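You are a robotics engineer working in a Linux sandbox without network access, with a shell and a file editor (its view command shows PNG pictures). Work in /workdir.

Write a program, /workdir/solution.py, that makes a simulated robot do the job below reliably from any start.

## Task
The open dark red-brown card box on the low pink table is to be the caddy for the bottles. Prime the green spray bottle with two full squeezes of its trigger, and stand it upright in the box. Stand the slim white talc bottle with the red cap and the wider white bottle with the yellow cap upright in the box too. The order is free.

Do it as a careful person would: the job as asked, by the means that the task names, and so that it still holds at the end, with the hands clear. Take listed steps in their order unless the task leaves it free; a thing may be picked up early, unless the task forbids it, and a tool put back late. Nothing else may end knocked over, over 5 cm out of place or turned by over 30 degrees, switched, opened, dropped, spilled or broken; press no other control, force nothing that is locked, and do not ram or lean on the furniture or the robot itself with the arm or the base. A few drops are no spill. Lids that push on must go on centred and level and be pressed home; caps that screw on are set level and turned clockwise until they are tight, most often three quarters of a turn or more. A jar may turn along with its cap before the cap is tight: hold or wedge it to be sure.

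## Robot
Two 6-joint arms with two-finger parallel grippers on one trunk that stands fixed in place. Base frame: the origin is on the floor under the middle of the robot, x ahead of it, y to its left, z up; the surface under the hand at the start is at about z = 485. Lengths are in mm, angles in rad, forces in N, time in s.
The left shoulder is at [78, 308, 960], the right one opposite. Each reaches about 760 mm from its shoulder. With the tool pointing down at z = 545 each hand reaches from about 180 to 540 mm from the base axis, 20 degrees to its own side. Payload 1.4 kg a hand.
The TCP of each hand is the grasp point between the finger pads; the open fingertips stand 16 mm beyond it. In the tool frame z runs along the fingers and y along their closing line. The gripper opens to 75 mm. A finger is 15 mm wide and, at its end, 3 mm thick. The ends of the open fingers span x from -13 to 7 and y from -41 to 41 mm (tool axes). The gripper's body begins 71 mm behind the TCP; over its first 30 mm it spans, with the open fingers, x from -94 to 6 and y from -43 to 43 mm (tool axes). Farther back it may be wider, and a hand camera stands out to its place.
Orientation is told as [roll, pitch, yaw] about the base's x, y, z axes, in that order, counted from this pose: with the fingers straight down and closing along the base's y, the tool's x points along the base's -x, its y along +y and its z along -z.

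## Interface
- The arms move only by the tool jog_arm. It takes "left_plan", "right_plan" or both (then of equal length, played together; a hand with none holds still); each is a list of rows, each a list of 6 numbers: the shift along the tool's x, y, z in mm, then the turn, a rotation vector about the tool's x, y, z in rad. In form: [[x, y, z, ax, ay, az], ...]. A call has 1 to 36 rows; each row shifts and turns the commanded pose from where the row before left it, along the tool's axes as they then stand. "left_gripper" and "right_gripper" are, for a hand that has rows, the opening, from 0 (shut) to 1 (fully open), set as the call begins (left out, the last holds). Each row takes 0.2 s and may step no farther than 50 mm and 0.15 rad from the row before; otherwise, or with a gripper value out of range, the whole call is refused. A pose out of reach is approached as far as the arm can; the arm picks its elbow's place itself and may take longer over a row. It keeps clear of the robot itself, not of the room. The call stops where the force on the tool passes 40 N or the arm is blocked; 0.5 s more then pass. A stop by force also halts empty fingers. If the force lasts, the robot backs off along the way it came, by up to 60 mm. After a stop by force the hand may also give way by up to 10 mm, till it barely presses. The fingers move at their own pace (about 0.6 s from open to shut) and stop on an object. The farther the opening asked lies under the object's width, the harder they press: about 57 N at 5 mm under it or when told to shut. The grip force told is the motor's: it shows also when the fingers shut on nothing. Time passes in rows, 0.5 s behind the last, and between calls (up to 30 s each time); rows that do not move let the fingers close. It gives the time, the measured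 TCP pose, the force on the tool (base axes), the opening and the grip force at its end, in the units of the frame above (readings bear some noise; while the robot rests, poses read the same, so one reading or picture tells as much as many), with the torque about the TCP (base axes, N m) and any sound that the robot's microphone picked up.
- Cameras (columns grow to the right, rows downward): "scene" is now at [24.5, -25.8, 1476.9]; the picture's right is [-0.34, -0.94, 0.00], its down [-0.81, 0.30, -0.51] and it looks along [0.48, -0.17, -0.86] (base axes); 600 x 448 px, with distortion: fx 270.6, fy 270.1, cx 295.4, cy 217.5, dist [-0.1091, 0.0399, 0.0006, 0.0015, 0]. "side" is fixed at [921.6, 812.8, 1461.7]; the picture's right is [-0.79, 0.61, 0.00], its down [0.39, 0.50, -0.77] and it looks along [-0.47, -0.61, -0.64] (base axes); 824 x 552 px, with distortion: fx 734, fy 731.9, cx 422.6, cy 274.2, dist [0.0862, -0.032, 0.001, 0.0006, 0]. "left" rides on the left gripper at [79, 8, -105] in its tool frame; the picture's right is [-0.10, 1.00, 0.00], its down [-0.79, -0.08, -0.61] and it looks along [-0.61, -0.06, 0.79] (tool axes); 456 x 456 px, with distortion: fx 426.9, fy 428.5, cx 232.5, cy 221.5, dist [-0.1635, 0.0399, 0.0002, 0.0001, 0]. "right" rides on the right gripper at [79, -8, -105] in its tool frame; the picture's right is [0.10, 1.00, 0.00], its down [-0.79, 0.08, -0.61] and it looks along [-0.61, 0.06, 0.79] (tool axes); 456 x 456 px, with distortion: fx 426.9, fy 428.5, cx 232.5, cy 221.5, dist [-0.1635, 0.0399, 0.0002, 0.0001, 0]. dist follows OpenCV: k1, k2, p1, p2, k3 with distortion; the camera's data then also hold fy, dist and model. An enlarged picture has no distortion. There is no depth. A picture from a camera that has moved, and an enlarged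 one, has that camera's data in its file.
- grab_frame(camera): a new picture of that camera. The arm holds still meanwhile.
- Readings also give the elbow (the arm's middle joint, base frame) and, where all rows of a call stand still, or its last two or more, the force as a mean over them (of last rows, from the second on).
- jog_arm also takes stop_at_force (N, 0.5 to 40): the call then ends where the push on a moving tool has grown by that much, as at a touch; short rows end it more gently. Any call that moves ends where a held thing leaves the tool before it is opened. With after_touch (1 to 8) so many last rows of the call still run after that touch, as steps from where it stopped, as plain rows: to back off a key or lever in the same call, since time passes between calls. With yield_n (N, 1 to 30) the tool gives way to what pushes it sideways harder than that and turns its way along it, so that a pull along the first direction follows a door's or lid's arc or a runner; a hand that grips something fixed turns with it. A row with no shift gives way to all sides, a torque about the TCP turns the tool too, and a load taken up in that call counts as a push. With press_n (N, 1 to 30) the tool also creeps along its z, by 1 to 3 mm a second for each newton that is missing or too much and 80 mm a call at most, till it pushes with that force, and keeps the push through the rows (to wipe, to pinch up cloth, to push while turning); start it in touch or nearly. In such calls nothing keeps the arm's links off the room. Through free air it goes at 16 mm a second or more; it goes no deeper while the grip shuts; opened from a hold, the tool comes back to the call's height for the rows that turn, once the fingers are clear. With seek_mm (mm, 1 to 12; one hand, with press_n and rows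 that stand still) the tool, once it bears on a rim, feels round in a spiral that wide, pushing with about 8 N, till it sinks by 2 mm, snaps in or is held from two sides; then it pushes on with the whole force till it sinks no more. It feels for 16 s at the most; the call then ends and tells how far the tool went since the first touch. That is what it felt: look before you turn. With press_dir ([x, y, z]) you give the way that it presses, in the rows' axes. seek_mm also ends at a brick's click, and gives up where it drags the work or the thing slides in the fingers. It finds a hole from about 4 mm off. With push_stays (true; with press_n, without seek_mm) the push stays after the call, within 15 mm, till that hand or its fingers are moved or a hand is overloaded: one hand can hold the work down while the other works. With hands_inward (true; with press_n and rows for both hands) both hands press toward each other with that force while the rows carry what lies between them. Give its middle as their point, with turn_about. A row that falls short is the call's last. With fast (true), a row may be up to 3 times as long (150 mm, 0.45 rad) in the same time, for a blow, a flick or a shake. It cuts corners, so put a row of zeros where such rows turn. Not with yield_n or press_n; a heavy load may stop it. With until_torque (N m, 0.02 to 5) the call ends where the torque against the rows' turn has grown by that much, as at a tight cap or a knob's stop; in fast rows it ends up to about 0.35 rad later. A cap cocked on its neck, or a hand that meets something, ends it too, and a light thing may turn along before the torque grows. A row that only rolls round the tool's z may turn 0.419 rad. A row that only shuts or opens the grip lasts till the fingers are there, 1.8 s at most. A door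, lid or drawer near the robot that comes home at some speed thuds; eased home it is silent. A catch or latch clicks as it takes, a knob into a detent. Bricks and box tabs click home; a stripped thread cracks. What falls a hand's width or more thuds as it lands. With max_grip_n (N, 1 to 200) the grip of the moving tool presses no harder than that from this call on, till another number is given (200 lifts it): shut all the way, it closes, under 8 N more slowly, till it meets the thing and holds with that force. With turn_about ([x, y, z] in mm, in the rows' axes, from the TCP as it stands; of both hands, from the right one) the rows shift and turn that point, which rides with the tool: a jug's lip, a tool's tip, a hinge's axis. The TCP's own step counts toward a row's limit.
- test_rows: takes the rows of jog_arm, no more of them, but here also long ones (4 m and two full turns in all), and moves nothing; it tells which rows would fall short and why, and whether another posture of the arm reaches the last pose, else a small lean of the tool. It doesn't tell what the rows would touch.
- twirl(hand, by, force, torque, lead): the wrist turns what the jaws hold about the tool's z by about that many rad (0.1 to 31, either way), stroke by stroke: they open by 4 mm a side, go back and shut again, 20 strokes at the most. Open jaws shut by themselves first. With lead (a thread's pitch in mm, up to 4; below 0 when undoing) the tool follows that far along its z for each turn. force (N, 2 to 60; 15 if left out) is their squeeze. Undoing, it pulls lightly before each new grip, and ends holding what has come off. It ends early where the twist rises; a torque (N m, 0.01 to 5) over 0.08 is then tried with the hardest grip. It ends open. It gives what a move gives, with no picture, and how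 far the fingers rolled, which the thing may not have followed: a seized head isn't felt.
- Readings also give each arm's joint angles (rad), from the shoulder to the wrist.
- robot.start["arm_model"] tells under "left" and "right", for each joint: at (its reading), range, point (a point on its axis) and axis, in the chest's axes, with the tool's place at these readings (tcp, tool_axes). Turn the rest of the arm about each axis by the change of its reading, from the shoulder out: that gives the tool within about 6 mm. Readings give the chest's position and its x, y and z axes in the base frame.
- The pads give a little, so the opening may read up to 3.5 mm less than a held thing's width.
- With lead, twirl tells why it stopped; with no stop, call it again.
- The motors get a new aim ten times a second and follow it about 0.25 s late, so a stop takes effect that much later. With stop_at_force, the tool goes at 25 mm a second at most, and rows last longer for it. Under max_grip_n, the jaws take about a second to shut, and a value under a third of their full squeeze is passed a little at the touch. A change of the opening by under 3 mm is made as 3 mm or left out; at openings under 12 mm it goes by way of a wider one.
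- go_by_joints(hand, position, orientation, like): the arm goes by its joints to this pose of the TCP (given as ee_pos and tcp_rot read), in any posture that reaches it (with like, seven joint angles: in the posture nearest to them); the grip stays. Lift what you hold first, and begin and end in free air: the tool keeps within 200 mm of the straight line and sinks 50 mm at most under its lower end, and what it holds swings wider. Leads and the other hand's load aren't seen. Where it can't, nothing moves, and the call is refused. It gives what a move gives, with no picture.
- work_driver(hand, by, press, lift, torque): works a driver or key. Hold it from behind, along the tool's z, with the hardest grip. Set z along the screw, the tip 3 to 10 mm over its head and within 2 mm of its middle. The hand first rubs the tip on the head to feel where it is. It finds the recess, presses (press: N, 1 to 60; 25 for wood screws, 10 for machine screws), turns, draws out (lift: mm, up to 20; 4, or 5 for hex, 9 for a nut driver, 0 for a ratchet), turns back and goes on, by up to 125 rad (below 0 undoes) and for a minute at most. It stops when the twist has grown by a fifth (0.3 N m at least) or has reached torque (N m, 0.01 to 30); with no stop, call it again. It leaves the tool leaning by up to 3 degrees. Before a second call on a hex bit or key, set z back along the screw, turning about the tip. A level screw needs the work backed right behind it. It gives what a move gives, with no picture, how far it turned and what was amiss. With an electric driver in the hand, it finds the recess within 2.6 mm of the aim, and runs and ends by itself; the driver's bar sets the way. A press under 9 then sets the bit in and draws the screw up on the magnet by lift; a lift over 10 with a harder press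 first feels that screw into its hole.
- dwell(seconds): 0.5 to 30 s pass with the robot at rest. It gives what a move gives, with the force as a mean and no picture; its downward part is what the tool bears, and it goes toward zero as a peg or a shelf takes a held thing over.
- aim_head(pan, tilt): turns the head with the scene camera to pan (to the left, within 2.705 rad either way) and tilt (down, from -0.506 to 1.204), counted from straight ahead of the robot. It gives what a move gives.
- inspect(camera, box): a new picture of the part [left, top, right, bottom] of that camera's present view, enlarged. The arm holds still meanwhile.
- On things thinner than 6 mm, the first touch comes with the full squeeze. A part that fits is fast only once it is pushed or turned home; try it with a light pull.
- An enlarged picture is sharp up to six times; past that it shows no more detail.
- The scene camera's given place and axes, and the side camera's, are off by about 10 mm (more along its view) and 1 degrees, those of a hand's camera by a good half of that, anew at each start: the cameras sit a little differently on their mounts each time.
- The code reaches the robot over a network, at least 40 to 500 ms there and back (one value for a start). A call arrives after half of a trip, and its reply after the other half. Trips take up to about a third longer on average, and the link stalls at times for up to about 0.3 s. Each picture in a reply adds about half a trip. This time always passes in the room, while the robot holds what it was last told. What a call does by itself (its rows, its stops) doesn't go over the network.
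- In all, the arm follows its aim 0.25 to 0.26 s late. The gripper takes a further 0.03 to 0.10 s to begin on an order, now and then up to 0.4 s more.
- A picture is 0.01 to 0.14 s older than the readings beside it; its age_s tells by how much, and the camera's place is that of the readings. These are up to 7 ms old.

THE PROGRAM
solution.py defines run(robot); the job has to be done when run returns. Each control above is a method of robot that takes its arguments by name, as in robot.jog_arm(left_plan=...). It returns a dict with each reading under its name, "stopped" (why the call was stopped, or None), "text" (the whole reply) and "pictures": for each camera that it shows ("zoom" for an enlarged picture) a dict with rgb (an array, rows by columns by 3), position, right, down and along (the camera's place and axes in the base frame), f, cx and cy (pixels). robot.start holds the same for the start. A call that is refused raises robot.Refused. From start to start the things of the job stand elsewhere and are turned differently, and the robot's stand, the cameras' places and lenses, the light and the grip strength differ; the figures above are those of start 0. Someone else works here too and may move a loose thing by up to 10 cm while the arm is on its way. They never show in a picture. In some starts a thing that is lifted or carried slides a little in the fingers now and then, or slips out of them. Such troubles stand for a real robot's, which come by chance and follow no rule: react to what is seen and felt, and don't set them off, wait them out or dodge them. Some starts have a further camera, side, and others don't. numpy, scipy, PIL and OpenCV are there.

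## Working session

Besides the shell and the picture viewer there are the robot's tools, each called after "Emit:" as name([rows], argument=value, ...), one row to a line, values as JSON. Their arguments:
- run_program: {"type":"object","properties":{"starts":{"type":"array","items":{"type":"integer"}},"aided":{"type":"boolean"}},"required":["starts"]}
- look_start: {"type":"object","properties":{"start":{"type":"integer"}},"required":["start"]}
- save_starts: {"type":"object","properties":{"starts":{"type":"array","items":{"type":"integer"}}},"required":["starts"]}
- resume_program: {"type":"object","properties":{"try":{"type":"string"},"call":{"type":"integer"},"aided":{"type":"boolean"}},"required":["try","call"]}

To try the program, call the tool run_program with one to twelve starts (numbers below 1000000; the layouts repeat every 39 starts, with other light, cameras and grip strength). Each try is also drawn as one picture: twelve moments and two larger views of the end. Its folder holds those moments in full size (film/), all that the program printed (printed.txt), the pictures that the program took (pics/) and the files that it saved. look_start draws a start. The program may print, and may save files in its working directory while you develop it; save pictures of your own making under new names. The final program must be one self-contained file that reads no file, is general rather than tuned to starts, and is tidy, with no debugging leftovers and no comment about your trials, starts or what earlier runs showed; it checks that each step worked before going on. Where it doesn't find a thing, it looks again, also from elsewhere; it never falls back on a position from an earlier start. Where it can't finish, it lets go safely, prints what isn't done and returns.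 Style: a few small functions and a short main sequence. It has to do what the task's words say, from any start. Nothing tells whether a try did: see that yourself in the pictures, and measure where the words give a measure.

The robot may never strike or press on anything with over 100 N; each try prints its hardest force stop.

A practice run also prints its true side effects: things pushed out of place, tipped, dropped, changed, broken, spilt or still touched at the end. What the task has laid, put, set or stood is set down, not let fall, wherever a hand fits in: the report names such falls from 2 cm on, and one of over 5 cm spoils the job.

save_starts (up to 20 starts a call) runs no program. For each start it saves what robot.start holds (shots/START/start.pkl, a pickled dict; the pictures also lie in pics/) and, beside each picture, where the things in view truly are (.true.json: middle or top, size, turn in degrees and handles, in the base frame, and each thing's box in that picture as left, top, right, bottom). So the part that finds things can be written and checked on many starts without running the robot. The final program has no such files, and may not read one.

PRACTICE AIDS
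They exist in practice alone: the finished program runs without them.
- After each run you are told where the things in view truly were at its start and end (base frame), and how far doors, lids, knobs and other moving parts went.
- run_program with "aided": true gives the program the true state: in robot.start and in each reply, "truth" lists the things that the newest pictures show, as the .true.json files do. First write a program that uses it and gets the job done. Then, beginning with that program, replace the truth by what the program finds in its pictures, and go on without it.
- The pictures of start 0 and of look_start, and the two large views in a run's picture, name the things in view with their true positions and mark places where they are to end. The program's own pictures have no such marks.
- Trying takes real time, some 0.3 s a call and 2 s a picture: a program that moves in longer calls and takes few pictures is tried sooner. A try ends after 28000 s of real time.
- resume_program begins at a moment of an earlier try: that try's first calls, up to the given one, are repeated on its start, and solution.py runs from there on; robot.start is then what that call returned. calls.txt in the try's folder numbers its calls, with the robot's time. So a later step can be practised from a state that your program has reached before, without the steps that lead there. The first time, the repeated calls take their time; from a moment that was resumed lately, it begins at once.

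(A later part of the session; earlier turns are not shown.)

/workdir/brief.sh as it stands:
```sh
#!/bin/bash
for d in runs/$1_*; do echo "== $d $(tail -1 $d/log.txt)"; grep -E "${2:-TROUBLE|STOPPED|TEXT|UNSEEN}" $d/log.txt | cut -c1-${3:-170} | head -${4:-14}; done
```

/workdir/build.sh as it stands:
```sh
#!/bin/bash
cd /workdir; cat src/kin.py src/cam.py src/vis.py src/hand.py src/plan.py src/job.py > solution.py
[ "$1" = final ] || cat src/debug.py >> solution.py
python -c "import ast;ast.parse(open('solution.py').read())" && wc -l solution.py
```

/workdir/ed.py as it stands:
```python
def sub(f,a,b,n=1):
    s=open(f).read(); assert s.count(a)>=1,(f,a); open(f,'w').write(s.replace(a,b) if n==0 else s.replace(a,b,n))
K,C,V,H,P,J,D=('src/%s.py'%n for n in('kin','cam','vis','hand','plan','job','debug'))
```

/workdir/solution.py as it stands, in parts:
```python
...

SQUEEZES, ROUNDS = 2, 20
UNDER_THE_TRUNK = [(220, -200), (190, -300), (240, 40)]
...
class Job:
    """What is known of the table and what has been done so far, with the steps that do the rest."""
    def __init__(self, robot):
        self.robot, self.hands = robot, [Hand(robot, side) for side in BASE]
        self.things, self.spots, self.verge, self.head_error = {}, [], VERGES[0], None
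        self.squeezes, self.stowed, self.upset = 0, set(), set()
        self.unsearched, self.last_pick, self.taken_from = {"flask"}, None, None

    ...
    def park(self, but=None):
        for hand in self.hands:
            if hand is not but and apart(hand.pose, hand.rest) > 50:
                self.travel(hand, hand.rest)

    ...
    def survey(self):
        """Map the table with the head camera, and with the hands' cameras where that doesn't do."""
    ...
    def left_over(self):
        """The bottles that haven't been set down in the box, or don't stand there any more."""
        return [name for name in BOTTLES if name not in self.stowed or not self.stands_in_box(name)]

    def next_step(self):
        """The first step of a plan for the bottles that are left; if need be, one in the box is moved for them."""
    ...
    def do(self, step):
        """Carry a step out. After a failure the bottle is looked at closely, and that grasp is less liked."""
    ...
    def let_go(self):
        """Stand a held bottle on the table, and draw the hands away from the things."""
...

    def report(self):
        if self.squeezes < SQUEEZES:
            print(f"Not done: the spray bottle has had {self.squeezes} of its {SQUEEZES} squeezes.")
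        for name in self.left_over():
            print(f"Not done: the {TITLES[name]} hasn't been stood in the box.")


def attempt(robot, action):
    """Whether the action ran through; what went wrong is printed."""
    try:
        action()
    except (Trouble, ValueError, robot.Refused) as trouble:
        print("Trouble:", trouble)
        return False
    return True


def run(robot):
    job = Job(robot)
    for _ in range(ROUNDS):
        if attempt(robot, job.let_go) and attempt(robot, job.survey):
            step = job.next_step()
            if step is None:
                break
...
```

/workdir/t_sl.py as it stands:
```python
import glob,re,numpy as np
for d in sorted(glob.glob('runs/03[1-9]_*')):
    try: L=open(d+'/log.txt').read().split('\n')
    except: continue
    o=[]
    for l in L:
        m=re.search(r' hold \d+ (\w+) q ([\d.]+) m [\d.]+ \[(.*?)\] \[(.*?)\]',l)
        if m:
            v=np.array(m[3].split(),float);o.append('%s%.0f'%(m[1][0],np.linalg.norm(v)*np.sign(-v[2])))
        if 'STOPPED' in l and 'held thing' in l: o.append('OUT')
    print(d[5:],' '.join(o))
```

Emit:
run_program(starts=[392,393,394,395,397,398,399,401,402,404,405,406], aided=false)

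```text
start 392: the program ran to its end; ended at 557 s after 272 calls; force stops 0; side effects: none; picture: runs/035_start392/film.png
truly, at the start (base frame, mm): water spray bottle trigger middle [427.0, 119.0, 665.0], turned to -0.0 degrees (shut 0.0, open 20.0); water spray bottle middle [414.0, 146.0, 597.0], turned 116.0 degrees; gift case top [559.0, -125.0, 489.0], turned 48.0 degrees; talc bottle middle [263.0, -98.0, 538.0], turned -71.0 degrees; micellar water bottle middle [393.0, 24.0, 551.0], turned 41.0 degrees; lid middle [393.0, 24.0, 612.0], turned 41.0 degrees; white silk posy middle [292.0, -308.0, 597.0], turned 45.0 degrees; flask cap middle [104.0, -261.0, 703.0], turned 45.0 degrees; talc bottle cap middle [263.0, -98.0, 585.0], turned -71.0 degrees; small vase middle [296.0, -312.0, 533.0], turned 45.0 degrees; vacuum flask middle [104.0, -261.0, 596.0], turned 45.0 degrees; keepsake box middle [559.0, -125.0, 510.0], turned 48.0 degrees
truly, at the end (base frame, mm): water spray bottle trigger middle [636.0, -119.0, 669.0], turned to -0.0 degrees (shut 0.0, open 20.0); water spray bottle middle [608.0, -132.0, 601.0], turned -155.0 degrees; gift case top [560.0, -125.0, 489.0], turned 48.0 degrees; talc bottle middle [575.0, -192.0, 542.0], turned 128.0 degrees; micellar water bottle middle [512.0, -119.0, 555.0], turned -24.0 degrees; white silk posy middle [292.0, -308.0, 597.0], turned 45.0 degrees; flask cap middle [104.0, -261.0, 703.0], turned 45.0 degrees; small vase middle [296.0, -312.0, 533.0], turned 45.0 degrees; bubble tissue box middle [138.0, -482.0, 533.0], turned 42.0 degrees; vacuum flask middle [104.0, -261.0, 596.0], turned 45.0 degrees
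truly, parts that move: water spray bottle trigger turns from 0 (shut) to 20 (open) degrees: -0 at the start, -0 to 20 on the way, -0 at the end
Trouble: the right arm was stopped: stopped in row 8 (right hand): the held thing left the tool; the commanded pose is now the measured one

start 393: the program ran to its end; ended at 386 s after 231 calls; force stops 0; side effects: none; picture: runs/035_start393/film.png
truly, at the start (base frame, mm): water spray bottle trigger middle [462.0, 196.0, 665.0], turned to -0.0 degrees (shut 0.0, open 20.0); water spray bottle middle [434.0, 184.0, 597.0], turned -156.0 degrees; gift case top [566.0, -176.0, 489.0], turned 64.0 degrees; talc bottle middle [272.0, -114.0, 538.0], turned 50.0 degrees; micellar water bottle middle [412.0, -18.0, 551.0], turned 121.0 degrees; white silk posy middle [298.0, -303.0, 597.0], turned 45.0 degrees; talc bottle cap middle [272.0, -114.0, 585.0], turned 50.0 degrees; lid middle [412.0, -18.0, 612.0], turned 121.0 degrees; small vase middle [302.0, -306.0, 533.0], turned 45.0 degrees; keepsake box middle [566.0, -176.0, 510.0], turned 64.0 degrees
truly, at the end (base frame, mm): water spray bottle trigger middle [639.0, -163.0, 669.0], turned to -0.0 degrees (shut 0.0, open 20.0); water spray bottle middle [610.0, -173.0, 601.0], turned -161.0 degrees; gift case top [567.0, -176.0, 489.0], turned 64.0 degrees; talc bottle middle [538.0, -132.0, 542.0], turned 114.0 degrees; micellar water bottle middle [520.0, -192.0, 555.0], turned 126.0 degrees; white silk posy middle [298.0, -303.0, 597.0], turned 45.0 degrees; small vase middle [302.0, -306.0, 533.0], turned 45.0 degrees; lid middle [520.0, -192.0, 616.0], turned 126.0 degrees; bubble tissue box middle [143.0, -476.0, 533.0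], turned 42.0 degrees
truly, parts that move: water spray bottle trigger turns from 0 (shut) to 20 (open) degrees: -0 at the start, -0 to 20 on the way, -0 at the end

start 394: the program ran to its end; ended at 368 s after 210 calls; force stops 0; side effects: none; picture: runs/035_start394/film.png
truly, at the start (base frame, mm): water spray bottle trigger middle [317.0, 413.0, 665.0], turned to -0.0 degrees (shut 0.0, open 20.0); water spray bottle middle [286.0, 418.0, 597.0], turned 172.0 degrees; gift case top [480.0, 334.0, 489.0], turned 71.0 degrees; talc bottle middle [225.0, -13.0, 538.0], turned -46.0 degrees; micellar water bottle middle [264.0, 189.0, 551.0], turned -144.0 degrees; flask cap middle [258.0, -86.0, 703.0], turned 90.0 degrees; lid middle [264.0, 189.0, 612.0], turned -144.0 degrees; white silk posy middle [425.0, 13.0, 597.0], turned 90.0 degrees; talc bottle cap middle [225.0, -13.0, 585.0], turned -46.0 degrees; vacuum flask middle [258.0, -86.0, 596.0], turned 90.0 degrees; keepsake box middle [480.0, 334.0, 510.0], turned 71.0 degrees; small vase middle [430.0, 14.0, 533.0], turned 90.0 degrees; bubble tissue box middle [438.0, -218.0, 533.0], turned 87.0 degrees
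truly, at the end (base frame, mm): water spray bottle trigger middle [509.0, 279.0, 669.0], turned to -0.0 degrees (shut 0.0, open 20.0); water spray bottle middle [507.0, 309.0, 601.0], turned 93.0 degrees; gift case top [480.0, 334.0, 489.0], turned 71.0 degrees; talc bottle middle [548.0, 365.0, 542.0], turned 136.0 degrees; micellar water bottle middle [432.0, 315.0, 555.0], turned -66.0 degrees; keepsake box lid middle [418.0, -681.0, 814.0], turned 90.0 degrees; black compact lid middle [180.0, -660.0, 821.0], turned to -0.0 degrees (shut 0.0, open 120.0); lid middle [432.0, 315.0, 616.0], turned -66.0 degrees; glitter pot lid middle [391.0, -596.0, 575.0], turned 90.0 degrees; lip balm pot lid middle [268.0, -608.0, 579.0], turned 90.0 degrees; cotton pad packet middle [330.0, -616.0, 570.0], turned 104.0 degrees; talc bottle cap middle [548.0, 365.0, 589.0], turned 136.0 degrees; flask cap middle [258.0, -86.0, 703.0], turned 90.0 degrees; face mask sachet middle [338.0, -617.0, 562.0], turned 90.0 degrees; lipstick middle [207.0, -604.0, 568.0], turned -138.0 degrees; loose powder jar lid middle [486.0, -630.0, 594.0], turned 90.0 degrees
truly, parts that move: water spray bottle trigger turns from 0 (shut) to 20 (open) degrees: -0 at the start, -0 to 20 on the way, -0 at the end; black compact lid turns from 0 (shut) to 120 (open) degrees: -0 at the start, -0 to -0 on the way, -0 at the end; beige compact lid turns from 0 (shut) to 120 (open) degrees: -0 at the start, -0 to -0 on the way, -0 at the end

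start 395: the program ran to its end; ended at 502 s after 316 calls; force stops 0; side effects: none; picture: runs/035_start395/film.png
truly, at the start (base frame, mm): water spray bottle trigger middle [491.0, 107.0, 665.0], turned to -0.0 degrees (shut 0.0, open 20.0); water spray bottle middle [517.0, 123.0, 597.0], turned 31.0 degrees; gift case top [581.0, -81.0, 489.0], turned -143.0 degrees; talc bottle middle [423.0, -24.0, 538.0], turned -64.0 degrees; micellar water bottle middle [363.0, 51.0, 551.0], turned -68.0 degrees; lid middle [363.0, 51.0, 612.0], turned -68.0 degrees; white silk posy middle [396.0, -255.0, 597.0], turned 45.0 degrees; flask cap middle [208.0, -208.0, 703.0], turned 45.0 degrees; talc bottle cap middle [423.0, -24.0, 585.0], turned -64.0 degrees; vacuum flask middle [208.0, -208.0, 596.0], turned 45.0 degrees; small vase middle [400.0, -259.0, 533.0], turned 45.0 degrees; keepsake box middle [581.0, -81.0, 510.0], turned -143.0 degrees; bubble tissue box middle [242.0, -429.0, 533.0], turned 42.0 degrees
truly, at the end (base frame, mm): water spray bottle trigger middle [567.0, -8.0, 669.0], turned to -0.0 degrees (shut 0.0, open 20.0); water spray bottle middle [585.0, -33.0, 601.0], turned -54.0 degrees; gift case top [581.0, -81.0, 489.0], turned -142.0 degrees; talc bottle middle [579.0, -141.0, 542.0], turned -80.0 degrees; micellar water bottle middle [531.0, -69.0, 555.0], turned -82.0 degrees; flask cap middle [208.0, -208.0, 703.0], turned 45.0 degrees; white silk posy middle [396.0, -255.0, 597.0], turned 45.0 degrees; bubble tissue box middle [242.0, -429.0, 533.0], turned 42.0 degrees; vacuum flask middle [208.0, -208.0, 596.0], turned 45.0 degrees; small vase middle [400.0, -259.0, 533.0], turned 45.0 degrees
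truly, parts that move: water spray bottle trigger turns from 0 (shut) to 20 (open) degrees: -0 at the start, -0 to 20 on the way, -0 at the end

start 397: the program ran to its end; ended at 399 s after 249 calls; force stops 0; side effects: none; picture: runs/035_start397/film.png
truly, at the start (base frame, mm): water spray bottle trigger middle [661.0, 111.0, 665.0], turned to -0.0 degrees (shut 0.0, open 20.0); water spray bottle middle [644.0, 137.0, 597.0], turned 123.0 degrees; gift case top [566.0, -157.0, 489.0], turned -151.0 degrees; talc bottle middle [467.0, -30.0, 538.0], turned 159.0 degrees; micellar water bottle middle [388.0, -49.0, 551.0], turned -42.0 degrees; white silk posy middle [411.0, -271.0, 597.0], turned 45.0 degrees; flask cap middle [223.0, -223.0, 703.0], turned 45.0 degrees; vacuum flask middle [223.0, -223.0, 596.0], turned 45.0 degrees; lid middle [388.0, -49.0, 612.0], turned -42.0 degrees; small vase middle [416.0, -274.0, 533.0], turned 45.0 degrees; talc bottle cap middle [467.0, -30.0, 585.0], turned 159.0 degrees; bubble tissue box middle [257.0, -444.0, 533.0], turned 42.0 degrees; keepsake box middle [566.0, -157.0, 510.0], turned -151.0 degrees
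truly, at the end (base frame, mm): water spray bottle trigger middle [568.0, -199.0, 669.0], turned to -0.0 degrees (shut 0.0, open 20.0); water spray bottle middle [594.0, -184.0, 601.0], turned 31.0 degrees; gift case top [566.0, -157.0, 489.0], turned -151.0 degrees; talc bottle middle [587.0, -100.0, 542.0], turned 168.0 degrees; micellar water bottle middle [526.0, -145.0, 555.0], turned -84.0 degrees; flask cap middle [223.0, -223.0, 703.0], turned 45.0 degrees; white silk posy middle [411.0, -271.0, 597.0], turned 45.0 degrees; bubble tissue box middle [257.0, -444.0, 533.0], turned 42.0 degrees; vacuum flask middle [223.0, -223.0, 596.0], turned 45.0 degrees; small vase middle [416.0, -274.0, 533.0], turned 45.0 degrees; lid middle [526.0, -145.0, 616.0], turned -84.0 degrees
truly, parts that move: water spray bottle trigger turns from 0 (shut) to 20 (open) degrees: -0 at the start, -0 to 20 on the way, -0 at the end

start 398: the program ran to its end; ended at 628 s after 329 calls; force stops 0; side effects: none; picture: runs/035_start398/film.png
truly, at the start (base frame, mm): water spray bottle trigger middle [581.0, 154.0, 665.0], turned to -0.0 degrees (shut 0.0, open 20.0); water spray bottle middle [600.0, 129.0, 597.0], turned -54.0 degrees; gift case top [678.0, -83.0, 489.0], turned -77.0 degrees; talc bottle middle [307.0, -122.0, 538.0], turned -21.0 degrees; micellar water bottle middle [535.0, 33.0, 551.0], turned 176.0 degrees; white silk posy middle [406.0, -195.0, 597.0], turned 45.0 degrees; flask cap middle [218.0, -147.0, 703.0], turned 45.0 degrees; talc bottle cap middle [307.0, -122.0, 585.0], turned -21.0 degrees; vacuum flask middle [218.0, -147.0, 596.0], turned 45.0 degrees; small vase middle [410.0, -198.0, 533.0], turned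 45.0 degrees; lid middle [535.0, 33.0, 612.0], turned 176.0 degrees; bubble tissue box middle [252.0, -368.0, 533.0], turned 42.0 degrees; keepsake box middle [678.0, -83.0, 510.0], turned -77.0 degrees
truly, at the end (base frame, mm): water spray bottle trigger middle [658.0, -67.0, 669.0], turned to -0.0 degrees (shut 0.0, open 20.0); water spray bottle middle [688.0, -72.0, 601.0], turned -9.0 degrees; gift case top [678.0, -83.0, 489.0], turned -77.0 degrees; talc bottle middle [626.0, -57.0, 542.0], turned 40.0 degrees; micellar water bottle middle [673.0, -131.0, 555.0], turned 169.0 degrees; flask cap middle [218.0, -147.0, 703.0], turned 45.0 degrees; white silk posy middle [406.0, -195.0, 597.0], turned 45.0 degrees; bubble tissue box middle [252.0, -368.0, 533.0], turned 42.0 degrees; vacuum flask middle [218.0, -147.0, 596.0], turned 45.0 degrees
truly, parts that move: water spray bottle trigger turns from 0 (shut) to 20 (open) degrees: -0 at the start, -0 to 20 on the way, -0 at the end; desk lamp switch slides from 0 (shut) to 2 (open) mm: -0 at the start, -0 to -0 on the way, -0 at the end
Trouble: the right arm was stopped: stopped in row 8 (right hand): the held thing left the tool; the commanded pose is now the measured one

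start 399: the program ran to its end; ended at 453 s after 256 calls; force stops 0; side effects: none; picture: runs/035_start399/film.png
truly, at the start (base frame, mm): water spray bottle trigger middle [330.0, 57.0, 665.0], turned to -0.0 degrees (shut 0.0, open 20.0); water spray bottle middle [342.0, 85.0, 597.0], turned 67.0 degrees; gift case top [549.0, -126.0, 489.0], turned 96.0 degrees; talc bottle middle [244.0, -94.0, 538.0], turned -41.0 degrees; micellar water bottle middle [365.0, -31.0, 551.0], turned -63.0 degrees; white silk posy middle [340.0, -260.0, 597.0], turned 45.0 degrees; flask cap middle [152.0, -213.0, 703.0], turned 45.0 degrees; lid middle [365.0, -31.0, 612.0], turned -63.0 degrees; talc bottle cap middle [244.0, -94.0, 585.0], turned -41.0 degrees; small vase middle [344.0, -264.0, 533.0], turned 45.0 degrees; vacuum flask middle [152.0, -213.0, 596.0], turned 45.0 degrees; keepsake box middle [549.0, -126.0, 510.0], turned 96.0 degrees; bubble tissue box middle [186.0, -433.0, 533.0], turned 42.0 degrees
truly, at the end (base frame, mm): water spray bottle trigger middle [495.0, -156.0, 669.0], turned to -0.0 degrees (shut 0.0, open 20.0); water spray bottle middle [526.0, -153.0, 601.0], turned 6.0 degrees; gift case top [549.0, -126.0, 489.0], turned 96.0 degrees; talc bottle middle [500.0, -88.0, 542.0], turned 13.0 degrees; micellar water bottle middle [589.0, -89.0, 555.0], turned -179.0 degrees; white silk posy middle [340.0, -260.0, 597.0], turned 45.0 degrees; flask cap middle [152.0, -213.0, 703.0], turned 45.0 degrees; bubble tissue box middle [186.0, -433.0, 533.0], turned 42.0 degrees; small vase middle [344.0, -264.0, 533.0], turned 45.0 degrees; vacuum flask middle [152.0, -213.0, 596.0], turned 45.0 degrees
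truly, parts that move: water spray bottle trigger turns from 0 (shut) to 20 (open) degrees: -0 at the start, -0 to 20 on the way, -0 at the end

start 401: the program ran to its end; ended at 488 s after 237 calls; force stops 0; side effects: none; picture: runs/035_start401/film.png
truly, at the start (base frame, mm): water spray bottle trigger middle [402.0, 197.0, 665.0], turned to -0.0 degrees (shut 0.0, open 20.0); water spray bottle middle [404.0, 166.0, 597.0], turned -85.0 degrees; gift case top [620.0, -18.0, 489.0], turned 89.0 degrees; talc bottle middle [325.0, -211.0, 538.0], turned -149.0 degrees; micellar water bottle middle [288.0, -27.0, 551.0], turned -163.0 degrees; flask cap middle [358.0, -302.0, 703.0], turned 90.0 degrees; white silk posy middle [525.0, -203.0, 597.0], turned 90.0 degrees; lid middle [288.0, -27.0, 612.0], turned -163.0 degrees; talc bottle cap middle [325.0, -211.0, 585.0], turned -149.0 degrees; vacuum flask middle [358.0, -302.0, 596.0], turned 90.0 degrees; small vase middle [530.0, -202.0, 533.0], turned 90.0 degrees; keepsake box middle [620.0, -18.0, 510.0], turned 89.0 degrees
truly, at the end (base frame, mm): water spray bottle trigger middle [563.0, -47.0, 669.0], turned to -0.0 degrees (shut 0.0, open 20.0); water spray bottle middle [591.0, -36.0, 601.0], turned 22.0 degrees; gift case top [620.0, -18.0, 489.0], turned 88.0 degrees; talc bottle middle [580.0, 24.0, 542.0], turned -72.0 degrees; micellar water bottle middle [668.0, 7.0, 555.0], turned -78.0 degrees; flask cap middle [358.0, -302.0, 703.0], turned 90.0 degrees; vacuum flask middle [358.0, -302.0, 596.0], turned 90.0 degrees; soft handbag middle [531.0, 700.0, 823.0]; white silk posy middle [525.0, -203.0, 597.0], turned 90.0 degrees; pink shoulder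 strap middle [612.0, 698.0, 782.0]; bubble tissue box middle [538.0, -434.0, 533.0], turned 87.0 degrees
truly, parts that move: water spray bottle trigger turns from 0 (shut) to 20 (open) degrees: -0 at the start, -0 to 20 on the way, -0 at the end

start 402: the program ran to its end; ended at 433 s after 251 calls; force stops 0; side effects: none; picture: runs/035_start402/film.png
truly, at the start (base frame, mm): water spray bottle trigger middle [590.0, 195.0, 665.0], turned to -0.0 degrees (shut 0.0, open 20.0); water spray bottle middle [589.0, 164.0, 597.0], turned -92.0 degrees; gift case top [626.0, -143.0, 489.0], turned 147.0 degrees; talc bottle middle [511.0, -48.0, 538.0], turned 33.0 degrees; micellar water bottle middle [495.0, 71.0, 551.0], turned -170.0 degrees; flask cap middle [281.0, -210.0, 703.0], turned 45.0 degrees; white silk posy middle [469.0, -258.0, 597.0], turned 45.0 degrees; vacuum flask middle [281.0, -210.0, 596.0], turned 45.0 degrees; small vase middle [473.0, -261.0, 533.0], turned 45.0 degrees; talc bottle cap middle [511.0, -48.0, 585.0], turned 33.0 degrees; bubble tissue box middle [315.0, -431.0, 533.0], turned 42.0 degrees; lid middle [495.0, 71.0, 612.0], turned -170.0 degrees; keepsake box middle [626.0, -143.0, 510.0], turned 147.0 degrees
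truly, at the end (base frame, mm): water spray bottle trigger middle [658.0, -163.0, 669.0], turned to -0.0 degrees (shut 0.0, open 20.0); water spray bottle middle [627.0, -158.0, 601.0], turned 170.0 degrees; gift case top [627.0, -143.0, 489.0], turned 147.0 degrees; talc bottle middle [618.0, -71.0, 542.0], turned 38.0 degrees; micellar water bottle middle [692.0, -125.0, 555.0], turned 153.0 degrees; flask cap middle [281.0, -210.0, 703.0], turned 45.0 degrees; white silk posy middle [469.0, -258.0, 597.0], turned 45.0 degrees; bubble tissue box middle [315.0, -431.0, 533.0], turned 42.0 degrees; vacuum flask middle [281.0, -210.0, 596.0], turned 45.0 degrees
truly, parts that move: water spray bottle trigger turns from 0 (shut) to 20 (open) degrees: -0 at the start, -0 to 20 on the way, -0 at the end

start 404: the program ran to its end; ended at 453 s after 241 calls; force stops 0; side effects: none; picture: runs/035_start404/film.png
truly, at the start (base frame, mm): water spray bottle trigger middle [522.0, 54.0, 665.0], turned to -0.0 degrees (shut 0.0, open 20.0); water spray bottle middle [496.0, 37.0, 597.0], turned -147.0 degrees; gift case top [585.0, -114.0, 489.0], turned -92.0 degrees; talc bottle middle [382.0, -146.0, 538.0], turned -161.0 degrees; micellar water bottle middle [397.0, -4.0, 551.0], turned 16.0 degrees; white silk posy middle [317.0, -283.0, 597.0], turned 45.0 degrees; talc bottle cap middle [382.0, -146.0, 585.0], turned -161.0 degrees; small vase middle [322.0, -286.0, 533.0], turned 45.0 degrees; lid middle [397.0, -4.0, 612.0], turned 16.0 degrees; flask cap middle [129.0, -235.0, 703.0], turned 45.0 degrees; vacuum flask middle [129.0, -235.0, 596.0], turned 45.0 degrees; keepsake box middle [585.0, -114.0, 510.0], turned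 -92.0 degrees; bubble tissue box middle [163.0, -456.0, 533.0], turned 42.0 degrees
truly, at the end (base frame, mm): water spray bottle trigger middle [648.0, -74.0, 669.0], turned to -0.0 degrees (shut 0.0, open 20.0); water spray bottle middle [625.0, -94.0, 601.0], turned -138.0 degrees; gift case top [585.0, -114.0, 489.0], turned -92.0 degrees; talc bottle middle [545.0, -72.0, 542.0], turned -82.0 degrees; micellar water bottle middle [549.0, -144.0, 555.0], turned -44.0 degrees; white silk posy middle [317.0, -283.0, 597.0], turned 45.0 degrees; flask cap middle [129.0, -235.0, 703.0], turned 45.0 degrees; small vase middle [322.0, -286.0, 533.0], turned 45.0 degrees; bubble tissue box middle [163.0, -456.0, 533.0], turned 42.0 degrees; vacuum flask middle [129.0, -235.0, 596.0], turned 45.0 degrees
truly, parts that move: water spray bottle trigger turns from 0 (shut) to 20 (open) degrees: -0 at the start, -0 to 20 on the way, -0 at the end

start 405: the program ran to its end; ended at 513 s after 248 calls; force stops 0; side effects: none; picture: runs/035_start405/film.png
truly, at the start (base frame, mm): water spray bottle trigger middle [389.0, 153.0, 665.0], turned to -0.0 degrees (shut 0.0, open 20.0); water spray bottle middle [365.0, 134.0, 597.0], turned -143.0 degrees; gift case top [571.0, 48.0, 489.0], turned 16.0 degrees; talc bottle middle [387.0, -159.0, 538.0], turned -75.0 degrees; micellar water bottle middle [322.0, -92.0, 551.0], turned 19.0 degrees; lid middle [322.0, -92.0, 612.0], turned 19.0 degrees; talc bottle cap middle [387.0, -159.0, 585.0], turned -75.0 degrees; white silk posy middle [525.0, -246.0, 597.0], turned 90.0 degrees; flask cap middle [358.0, -346.0, 703.0], turned 90.0 degrees; vacuum flask middle [358.0, -346.0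, 596.0], turned 90.0 degrees; small vase middle [530.0, -246.0, 533.0], turned 90.0 degrees; keepsake box middle [571.0, 48.0, 510.0], turned 16.0 degrees; bubble tissue box middle [538.0, -478.0, 533.0], turned 87.0 degrees
truly, at the end (base frame, mm): water spray bottle trigger middle [624.0, 42.0, 669.0], turned to -0.0 degrees (shut 0.0, open 20.0); water spray bottle middle [594.0, 44.0, 601.0], turned 176.0 degrees; gift case top [571.0, 48.0, 489.0], turned 16.0 degrees; talc bottle middle [549.0, -7.0, 542.0], turned -1.0 degrees; micellar water bottle middle [534.0, 82.0, 555.0], turned 104.0 degrees; flask cap middle [358.0, -346.0, 703.0], turned 90.0 degrees; vacuum flask middle [358.0, -346.0, 596.0], turned 90.0 degrees; soft handbag middle [530.0, 700.0, 823.0]; white silk posy middle [525.0, -246.0, 597.0], turned 90.0 degrees; pink shoulder strap middle [612.0, 698.0, 782.0]; bubble tissue box middle [538.0, -478.0, 533.0], turned 87.0 degrees
truly, parts that move: water spray bottle trigger turns from 0 (shut) to 20 (open) degrees: -0 at the start, -0 to 20 on the way, -0 at the end

start 406: the program ran to its end; ended at 495 s after 238 calls; force stops 0; side effects: none; picture: runs/035_start406/film.png
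truly, at the start (base frame, mm): water spray bottle trigger middle [338.0, 84.0, 665.0], turned to -0.0 degrees (shut 0.0, open 20.0); water spray bottle middle [368.0, 80.0, 597.0], turned -8.0 degrees; gift case top [543.0, -192.0, 489.0], turned -130.0 degrees; talc bottle middle [248.0, -182.0, 538.0], turned -132.0 degrees; micellar water bottle middle [445.0, -6.0, 551.0], turned -102.0 degrees; white silk posy middle [314.0, -287.0, 597.0], turned 45.0 degrees; lid middle [445.0, -6.0, 612.0], turned -102.0 degrees; talc bottle cap middle [248.0, -182.0, 585.0], turned -132.0 degrees; flask cap middle [126.0, -239.0, 703.0], turned 45.0 degrees; small vase middle [318.0, -290.0, 533.0], turned 45.0 degrees; keepsake box middle [543.0, -192.0, 510.0], turned -130.0 degrees; vacuum flask middle [126.0, -239.0, 596.0], turned 45.0 degrees; bubble tissue box middle [160.0, -460.0, 533.0], turned 42.0 degrees
truly, at the end (base frame, mm): water spray bottle trigger middle [517.0, -133.0, 669.0], turned to -0.0 degrees (shut 0.0, open 20.0); water spray bottle middle [532.0, -160.0, 601.0], turned -62.0 degrees; gift case top [543.0, -193.0, 489.0], turned -130.0 degrees; talc bottle middle [488.0, -202.0, 542.0], turned -78.0 degrees; micellar water bottle middle [558.0, -248.0, 555.0], turned 134.0 degrees; white silk posy middle [314.0, -287.0, 597.0], turned 45.0 degrees; flask cap middle [126.0, -239.0, 703.0], turned 45.0 degrees; small vase middle [318.0, -290.0, 533.0], turned 45.0 degrees; bubble tissue box middle [160.0, -460.0, 533.0], turned 42.0 degrees; lid middle [558.0, -248.0, 616.0], turned 134.0 degrees; vacuum flask middle [126.0, -239.0, 596.0], turned 45.0 degrees; talc bottle cap middle [488.0, -202.0, 589.0], turned -78.0 degrees
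truly, parts that move: water spray bottle trigger turns from 0 (shut) to 20 (open) degrees: -0 at the start, -0 to 20 on the way, -0 at the end
```

```bash
cd /workdir; ./brief.sh 035 "TROUBLE|TEXT|UNSEEN q 0.[1-9]|LEAN" 130 6; python t_sl.py | grep 035; grep -h " grip [45][0-9]\.[0-9] [23]" runs/03[45]_*/log.txt | awk '{print $4}' | sort -n | tr '\n' ' '; echo; grep -h " lower " runs/03[45]_*/log.txt | sed -E 's/.*-> (-?[0-9]+) .*/\1/' | sort -n | uniq -c | tr '\n' ';'
```

```text
== runs/035_start392  272   556 END
 207   426 TROUBLE the right arm was stopped: stopped in row 8 (right hand): the held thing left the tool; the commanded pose is n
== runs/035_start393  231   386 END
== runs/035_start394  210   368 END
== runs/035_start395  316   502 END
== runs/035_start397  249   399 END
== runs/035_start398  329   627 END
  45   109 TROUBLE the right arm was stopped: stopped in row 8 (right hand): the held thing left the tool; the commanded pose is n
== runs/035_start399  256   453 END
== runs/035_start401  237   488 END
== runs/035_start402  251   433 END
  94   189  sight 24 r box UNSEEN q 0.20 m 0.8 s 4.9 [-5.5  0.5 -3.6] [ 0.1  0.7 -0.6] E [-0.2  0.1  0.3  1.2 -1.5 -0.4] [-8.9 -9.
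== runs/035_start404  241   452 END
== runs/035_start405  248   512 END
== runs/035_start406  238   494 END
035_start392 w-2 s12 t2 OUT s6
035_start393 w0 t1 s4 s-1
035_start394 w7 t-1 t-1 s7
035_start395 w-2 t1 s5 s-2 s4 s-3
035_start397 w1 t-1 s2 s-1
035_start398 OUT w-2 w-2 t-1 t3 s-9 s5
035_start399 w3 t6 s4 s-2
035_start401 w-1 w-1 t1 s-3 s-2
035_start402 w0 w2 t-2 t-3 s-3 s4
035_start404 w0 t1 s0 s-4
035_start405 w2 t1 s0 s1
035_start406 w8 t1 t0 s3 s-8
44.5 45.2 45.2 45.2 45.2 45.5 45.6 45.8 45.9 45.9 46.0 46.0 46.0 46.0 46.2 46.2 46.4 46.6 46.7 47.0 47.0 47.0 47.3 47.5 47.9 47.9 47.9 48.0 48.1 48.2 48.3 48.5 49.2 49.5 49.8 50.4 50.5 50.5 50.5 51.1 51.2 51.3 51.3 51.5 51.6 51.7 51.7 52.0 
      1 -11;      1 -9;      1 -8;      1 -7;      1 -5;      4 -4;      4 -3;      9 -2;     13 -1;      6 -0;      4 0;     12 1;     11 2;      6 3;      7 4;      3 5;      4 6;      1 7;      2 8;      2 9;      2 11;      1 13;      1 24;
```

View /workdir/runs/035_start398/film.png

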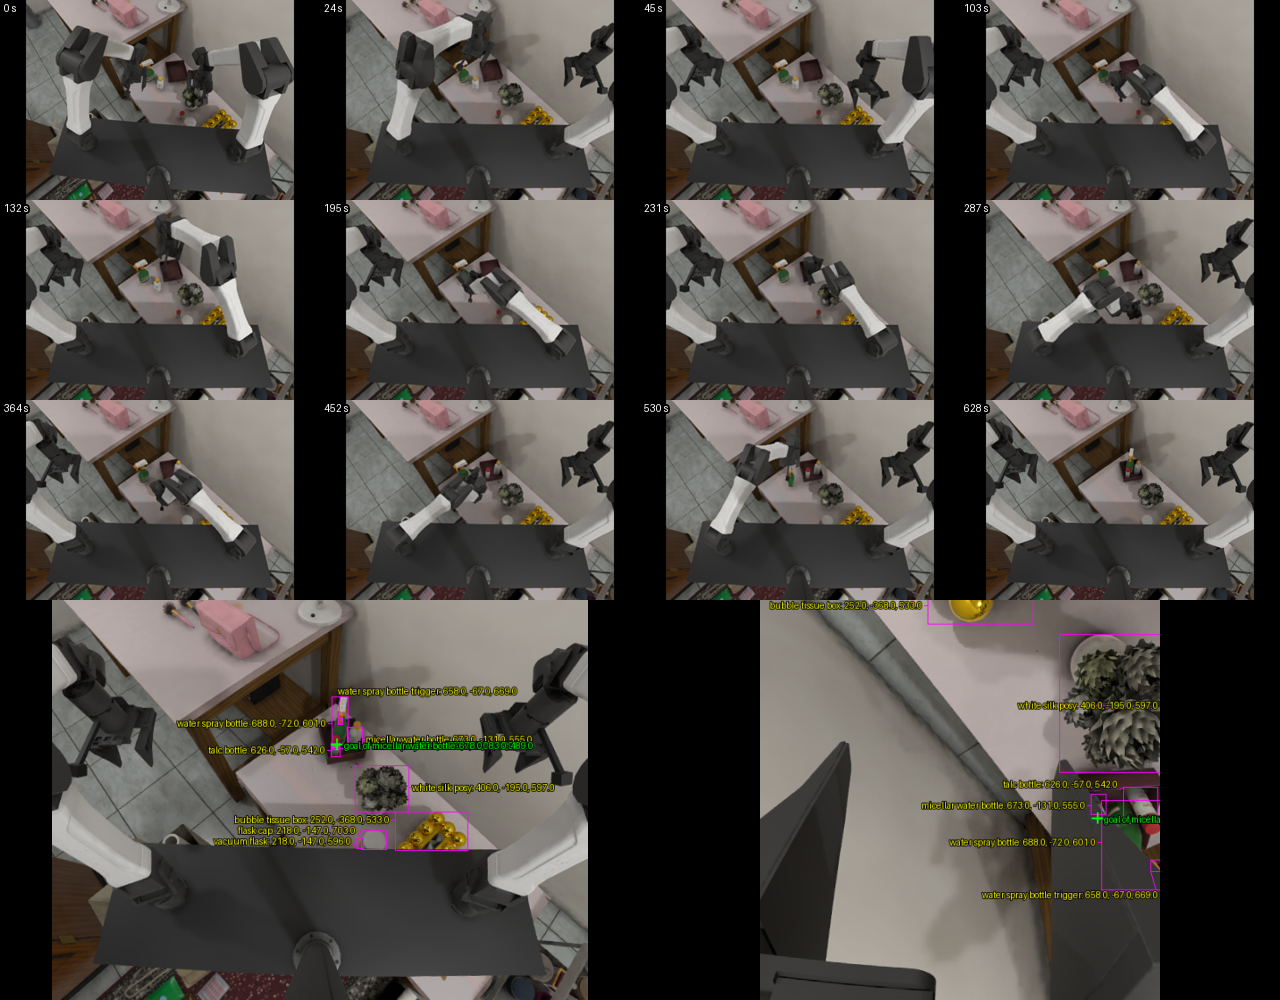

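```bash
cd /workdir; grep -h " grip [45][0-9]\.[0-9] [23].* trig [0-9]" runs/0[23]*/log.txt | awk '{print $4":"$7}' | sort -n | tr '\n' ' '; echo; grep -B4 -A3 -E " lower .*-> 24 " runs/03[45]_*/log.txt | cut -c6-210
```

```text
44.8:20.0 44.8:20.0 45.5:20.0 45.6:20.0 45.6:20.0 45.6:20.0 45.9:20.0 45.9:20.0 46.0:20.0 46.0:20.0 46.0:20.0 46.1:20.0 46.1:20.0 46.2:20.0 46.2:20.0 46.2:20.0 46.2:20.0 46.2:20.0 46.3:20.0 46.3:20.0 46.3:20.0 46.4:20.0 46.4:20.0 46.4:20.0 46.5:20.0 46.5:20.0 46.5:20.0 46.5:20.0 46.6:20.0 46.6:20.0 46.6:20.0 46.7:20.0 46.7:20.0 46.7:20.0 46.8:20.0 46.8:20.0 46.8:20.0 46.9:20.0 46.9:20.0 47.0:20.0 47.1:20.0 47.1:20.0 47.3:20.0 47.9:20.0 48.0:20.0 48.1:20.0 48.1:20.0 48.3:20.0 48.3:20.0 48.3:20.0 48.4:20.0 48.5:20.0 49.0:20.0 49.2:20.0 49.3:20.0 50.2:20.0 51.0:20.0 51.3:20.0 51.4:20.0 51.5:20.0 51.5:20.0 51.8:20.0 52.2:20.0 52.7:20.0 
035_start406/log.txt- 214   449  grip 23.8 52.1 trig None
035_start406/log.txt- 216   454   way r spray r t-15 h105 z287 [ 564. -172.] room [64, 40, 22] lean 7 foot 102 1.5s
035_start406/log.txt- 221   466  hold 53 spray q 0.49 m 1.3 [-0.6  0.4  7.9] [ 0.1 -0.6 -0.1] gap 23.8
035_start406/log.txt- 221   466  sight 54 r box  q 0.84 m 5.4 s 0.7 [ -4.9   4.7 -13.6] [ 0.7  1.  -0.7] E [-0.  -1.5 -1.4 -0.4 -0.8 -4.9] [  5.3   1.  -13.2] 
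035_start406/log.txt: 229   476  lower r t-14 h104 z204 65/-5 55/-3 46/-4 37/-3 25/-2 24/-1 24/3 -> 24 xy [-0.3  0.5] gap 23.8
035_start406/log.txt- 230   476  lean ?
035_start406/log.txt- 234   484  sight 56 r spray  q 0.49 m 4.1 s 0.6 [-5.7  1.5  4.8] [2.  0.3 1.1] E [ 0.  -1.2 -1.1 -0.6 -1.6 -4.8] [  7.    4.9 -14.1] 
035_start406/log.txt- 234   484   way r None r t-0 h24 z435 [ 330. -420.] room [54, 63, 99]  0.1s
```

```bash
cd /workdir; export OMP_NUM_THREADS=1; rm -rf old/src_035; cp -r src old/src_035; python - <<'E'
from ed import *
s=open(J).read()
i=s.index("def attempt(robot, action):")
s=s[:i]+'''def attempt(robot, action):
    """Run an action, and print what went wrong if it doesn't run through."""
    try:
        action()
    except (Trouble, ValueError, RuntimeError, robot.Refused) as trouble:
        print("Trouble:", trouble)


def run(robot):
    job = Job(robot)
    for _ in range(ROUNDS):
        if job.patience:
            attempt(robot, job.advance)
    attempt(robot, job.withdraw)
    job.report()
'''
open(J,'w').write(s)
sub(J,'''    def report(self):
''','''    def advance(self):
        """With empty hands, map the table afresh and do the next step; look again if none is found for what is left."""
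        self.let_go()
        self.survey()
        if step := self.next_step():
            self.do(step)
        else:
            self.patience = self.patience - 1 if self.left_over() else 0

    def withdraw(self):
        self.let_go()
        self.park()

    def report(self):
''')
sub(J,"SQUEEZES, ROUNDS = 2, 20","SQUEEZES, ROUNDS, PATIENCE = 2, 20, 3")
sub(J,"self.squeezes, self.stowed, self.upset = 0, set(), set()","self.squeezes, self.stowed, self.upset, self.patience = 0, set(), set(), PATIENCE")
E
./build.sh final; tail -62 solution.py; grep -c -E "pickle|open\(|truth|_log" solution.py
```

```text
1275 solution.py
        self.stowed.add(step.name)

    def do(self, step):
        """Carry a step out. After a failure the bottle is looked at closely, and that grasp is less liked."""
        tried = self.target(step)
        try:
            getattr(self, step.action)(step)
        except (Trouble, ValueError, self.robot.Refused):
            step.hand.mishaps.append(tried)
            step.hand.doubt = ERROR_SPREAD
            self.upset.add(step.name)
            raise

    def let_go(self):
        """Stand a held bottle on the table, and draw the hands away from the things."""
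        for hand in self.hands:
            if hand.load:
                hand.grip(0)
                hand.slide(pose(40 * UP) @ hand.pose, within=8)
            if hand.load and hand.gap > 12:
                hand.check_hold(hand.view())
                self.set_down(hand, self.hover(hand, *self.layout.stations(hand.load)), leeway=80)
            hand.load = None
            if hand.gap < 73:
                hand.grip(min(hand.gap + 25, 75))
            hand.back_out()

    def advance(self):
        """With empty hands, map the table afresh and do the next step; look again if none is found for what is left."""
        self.let_go()
        self.survey()
        if step := self.next_step():
            self.do(step)
        else:
            self.patience = self.patience - 1 if self.left_over() else 0

    def withdraw(self):
        self.let_go()
        self.park()

    def report(self):
        if self.squeezes < SQUEEZES:
            print(f"Not done: the spray bottle has had {self.squeezes} of its {SQUEEZES} squeezes.")
        for name in self.left_over():
            print(f"Not done: the {TITLES[name]} hasn't been stood in the box.")


def attempt(robot, action):
    """Run an action, and print what went wrong if it doesn't run through."""
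    try:
        action()
    except (Trouble, ValueError, RuntimeError, robot.Refused) as trouble:
        print("Trouble:", trouble)


def run(robot):
    job = Job(robot)
    for _ in range(ROUNDS):
        if job.patience:
            attempt(robot, job.advance)
    attempt(robot, job.withdraw)
    job.report()
0
```

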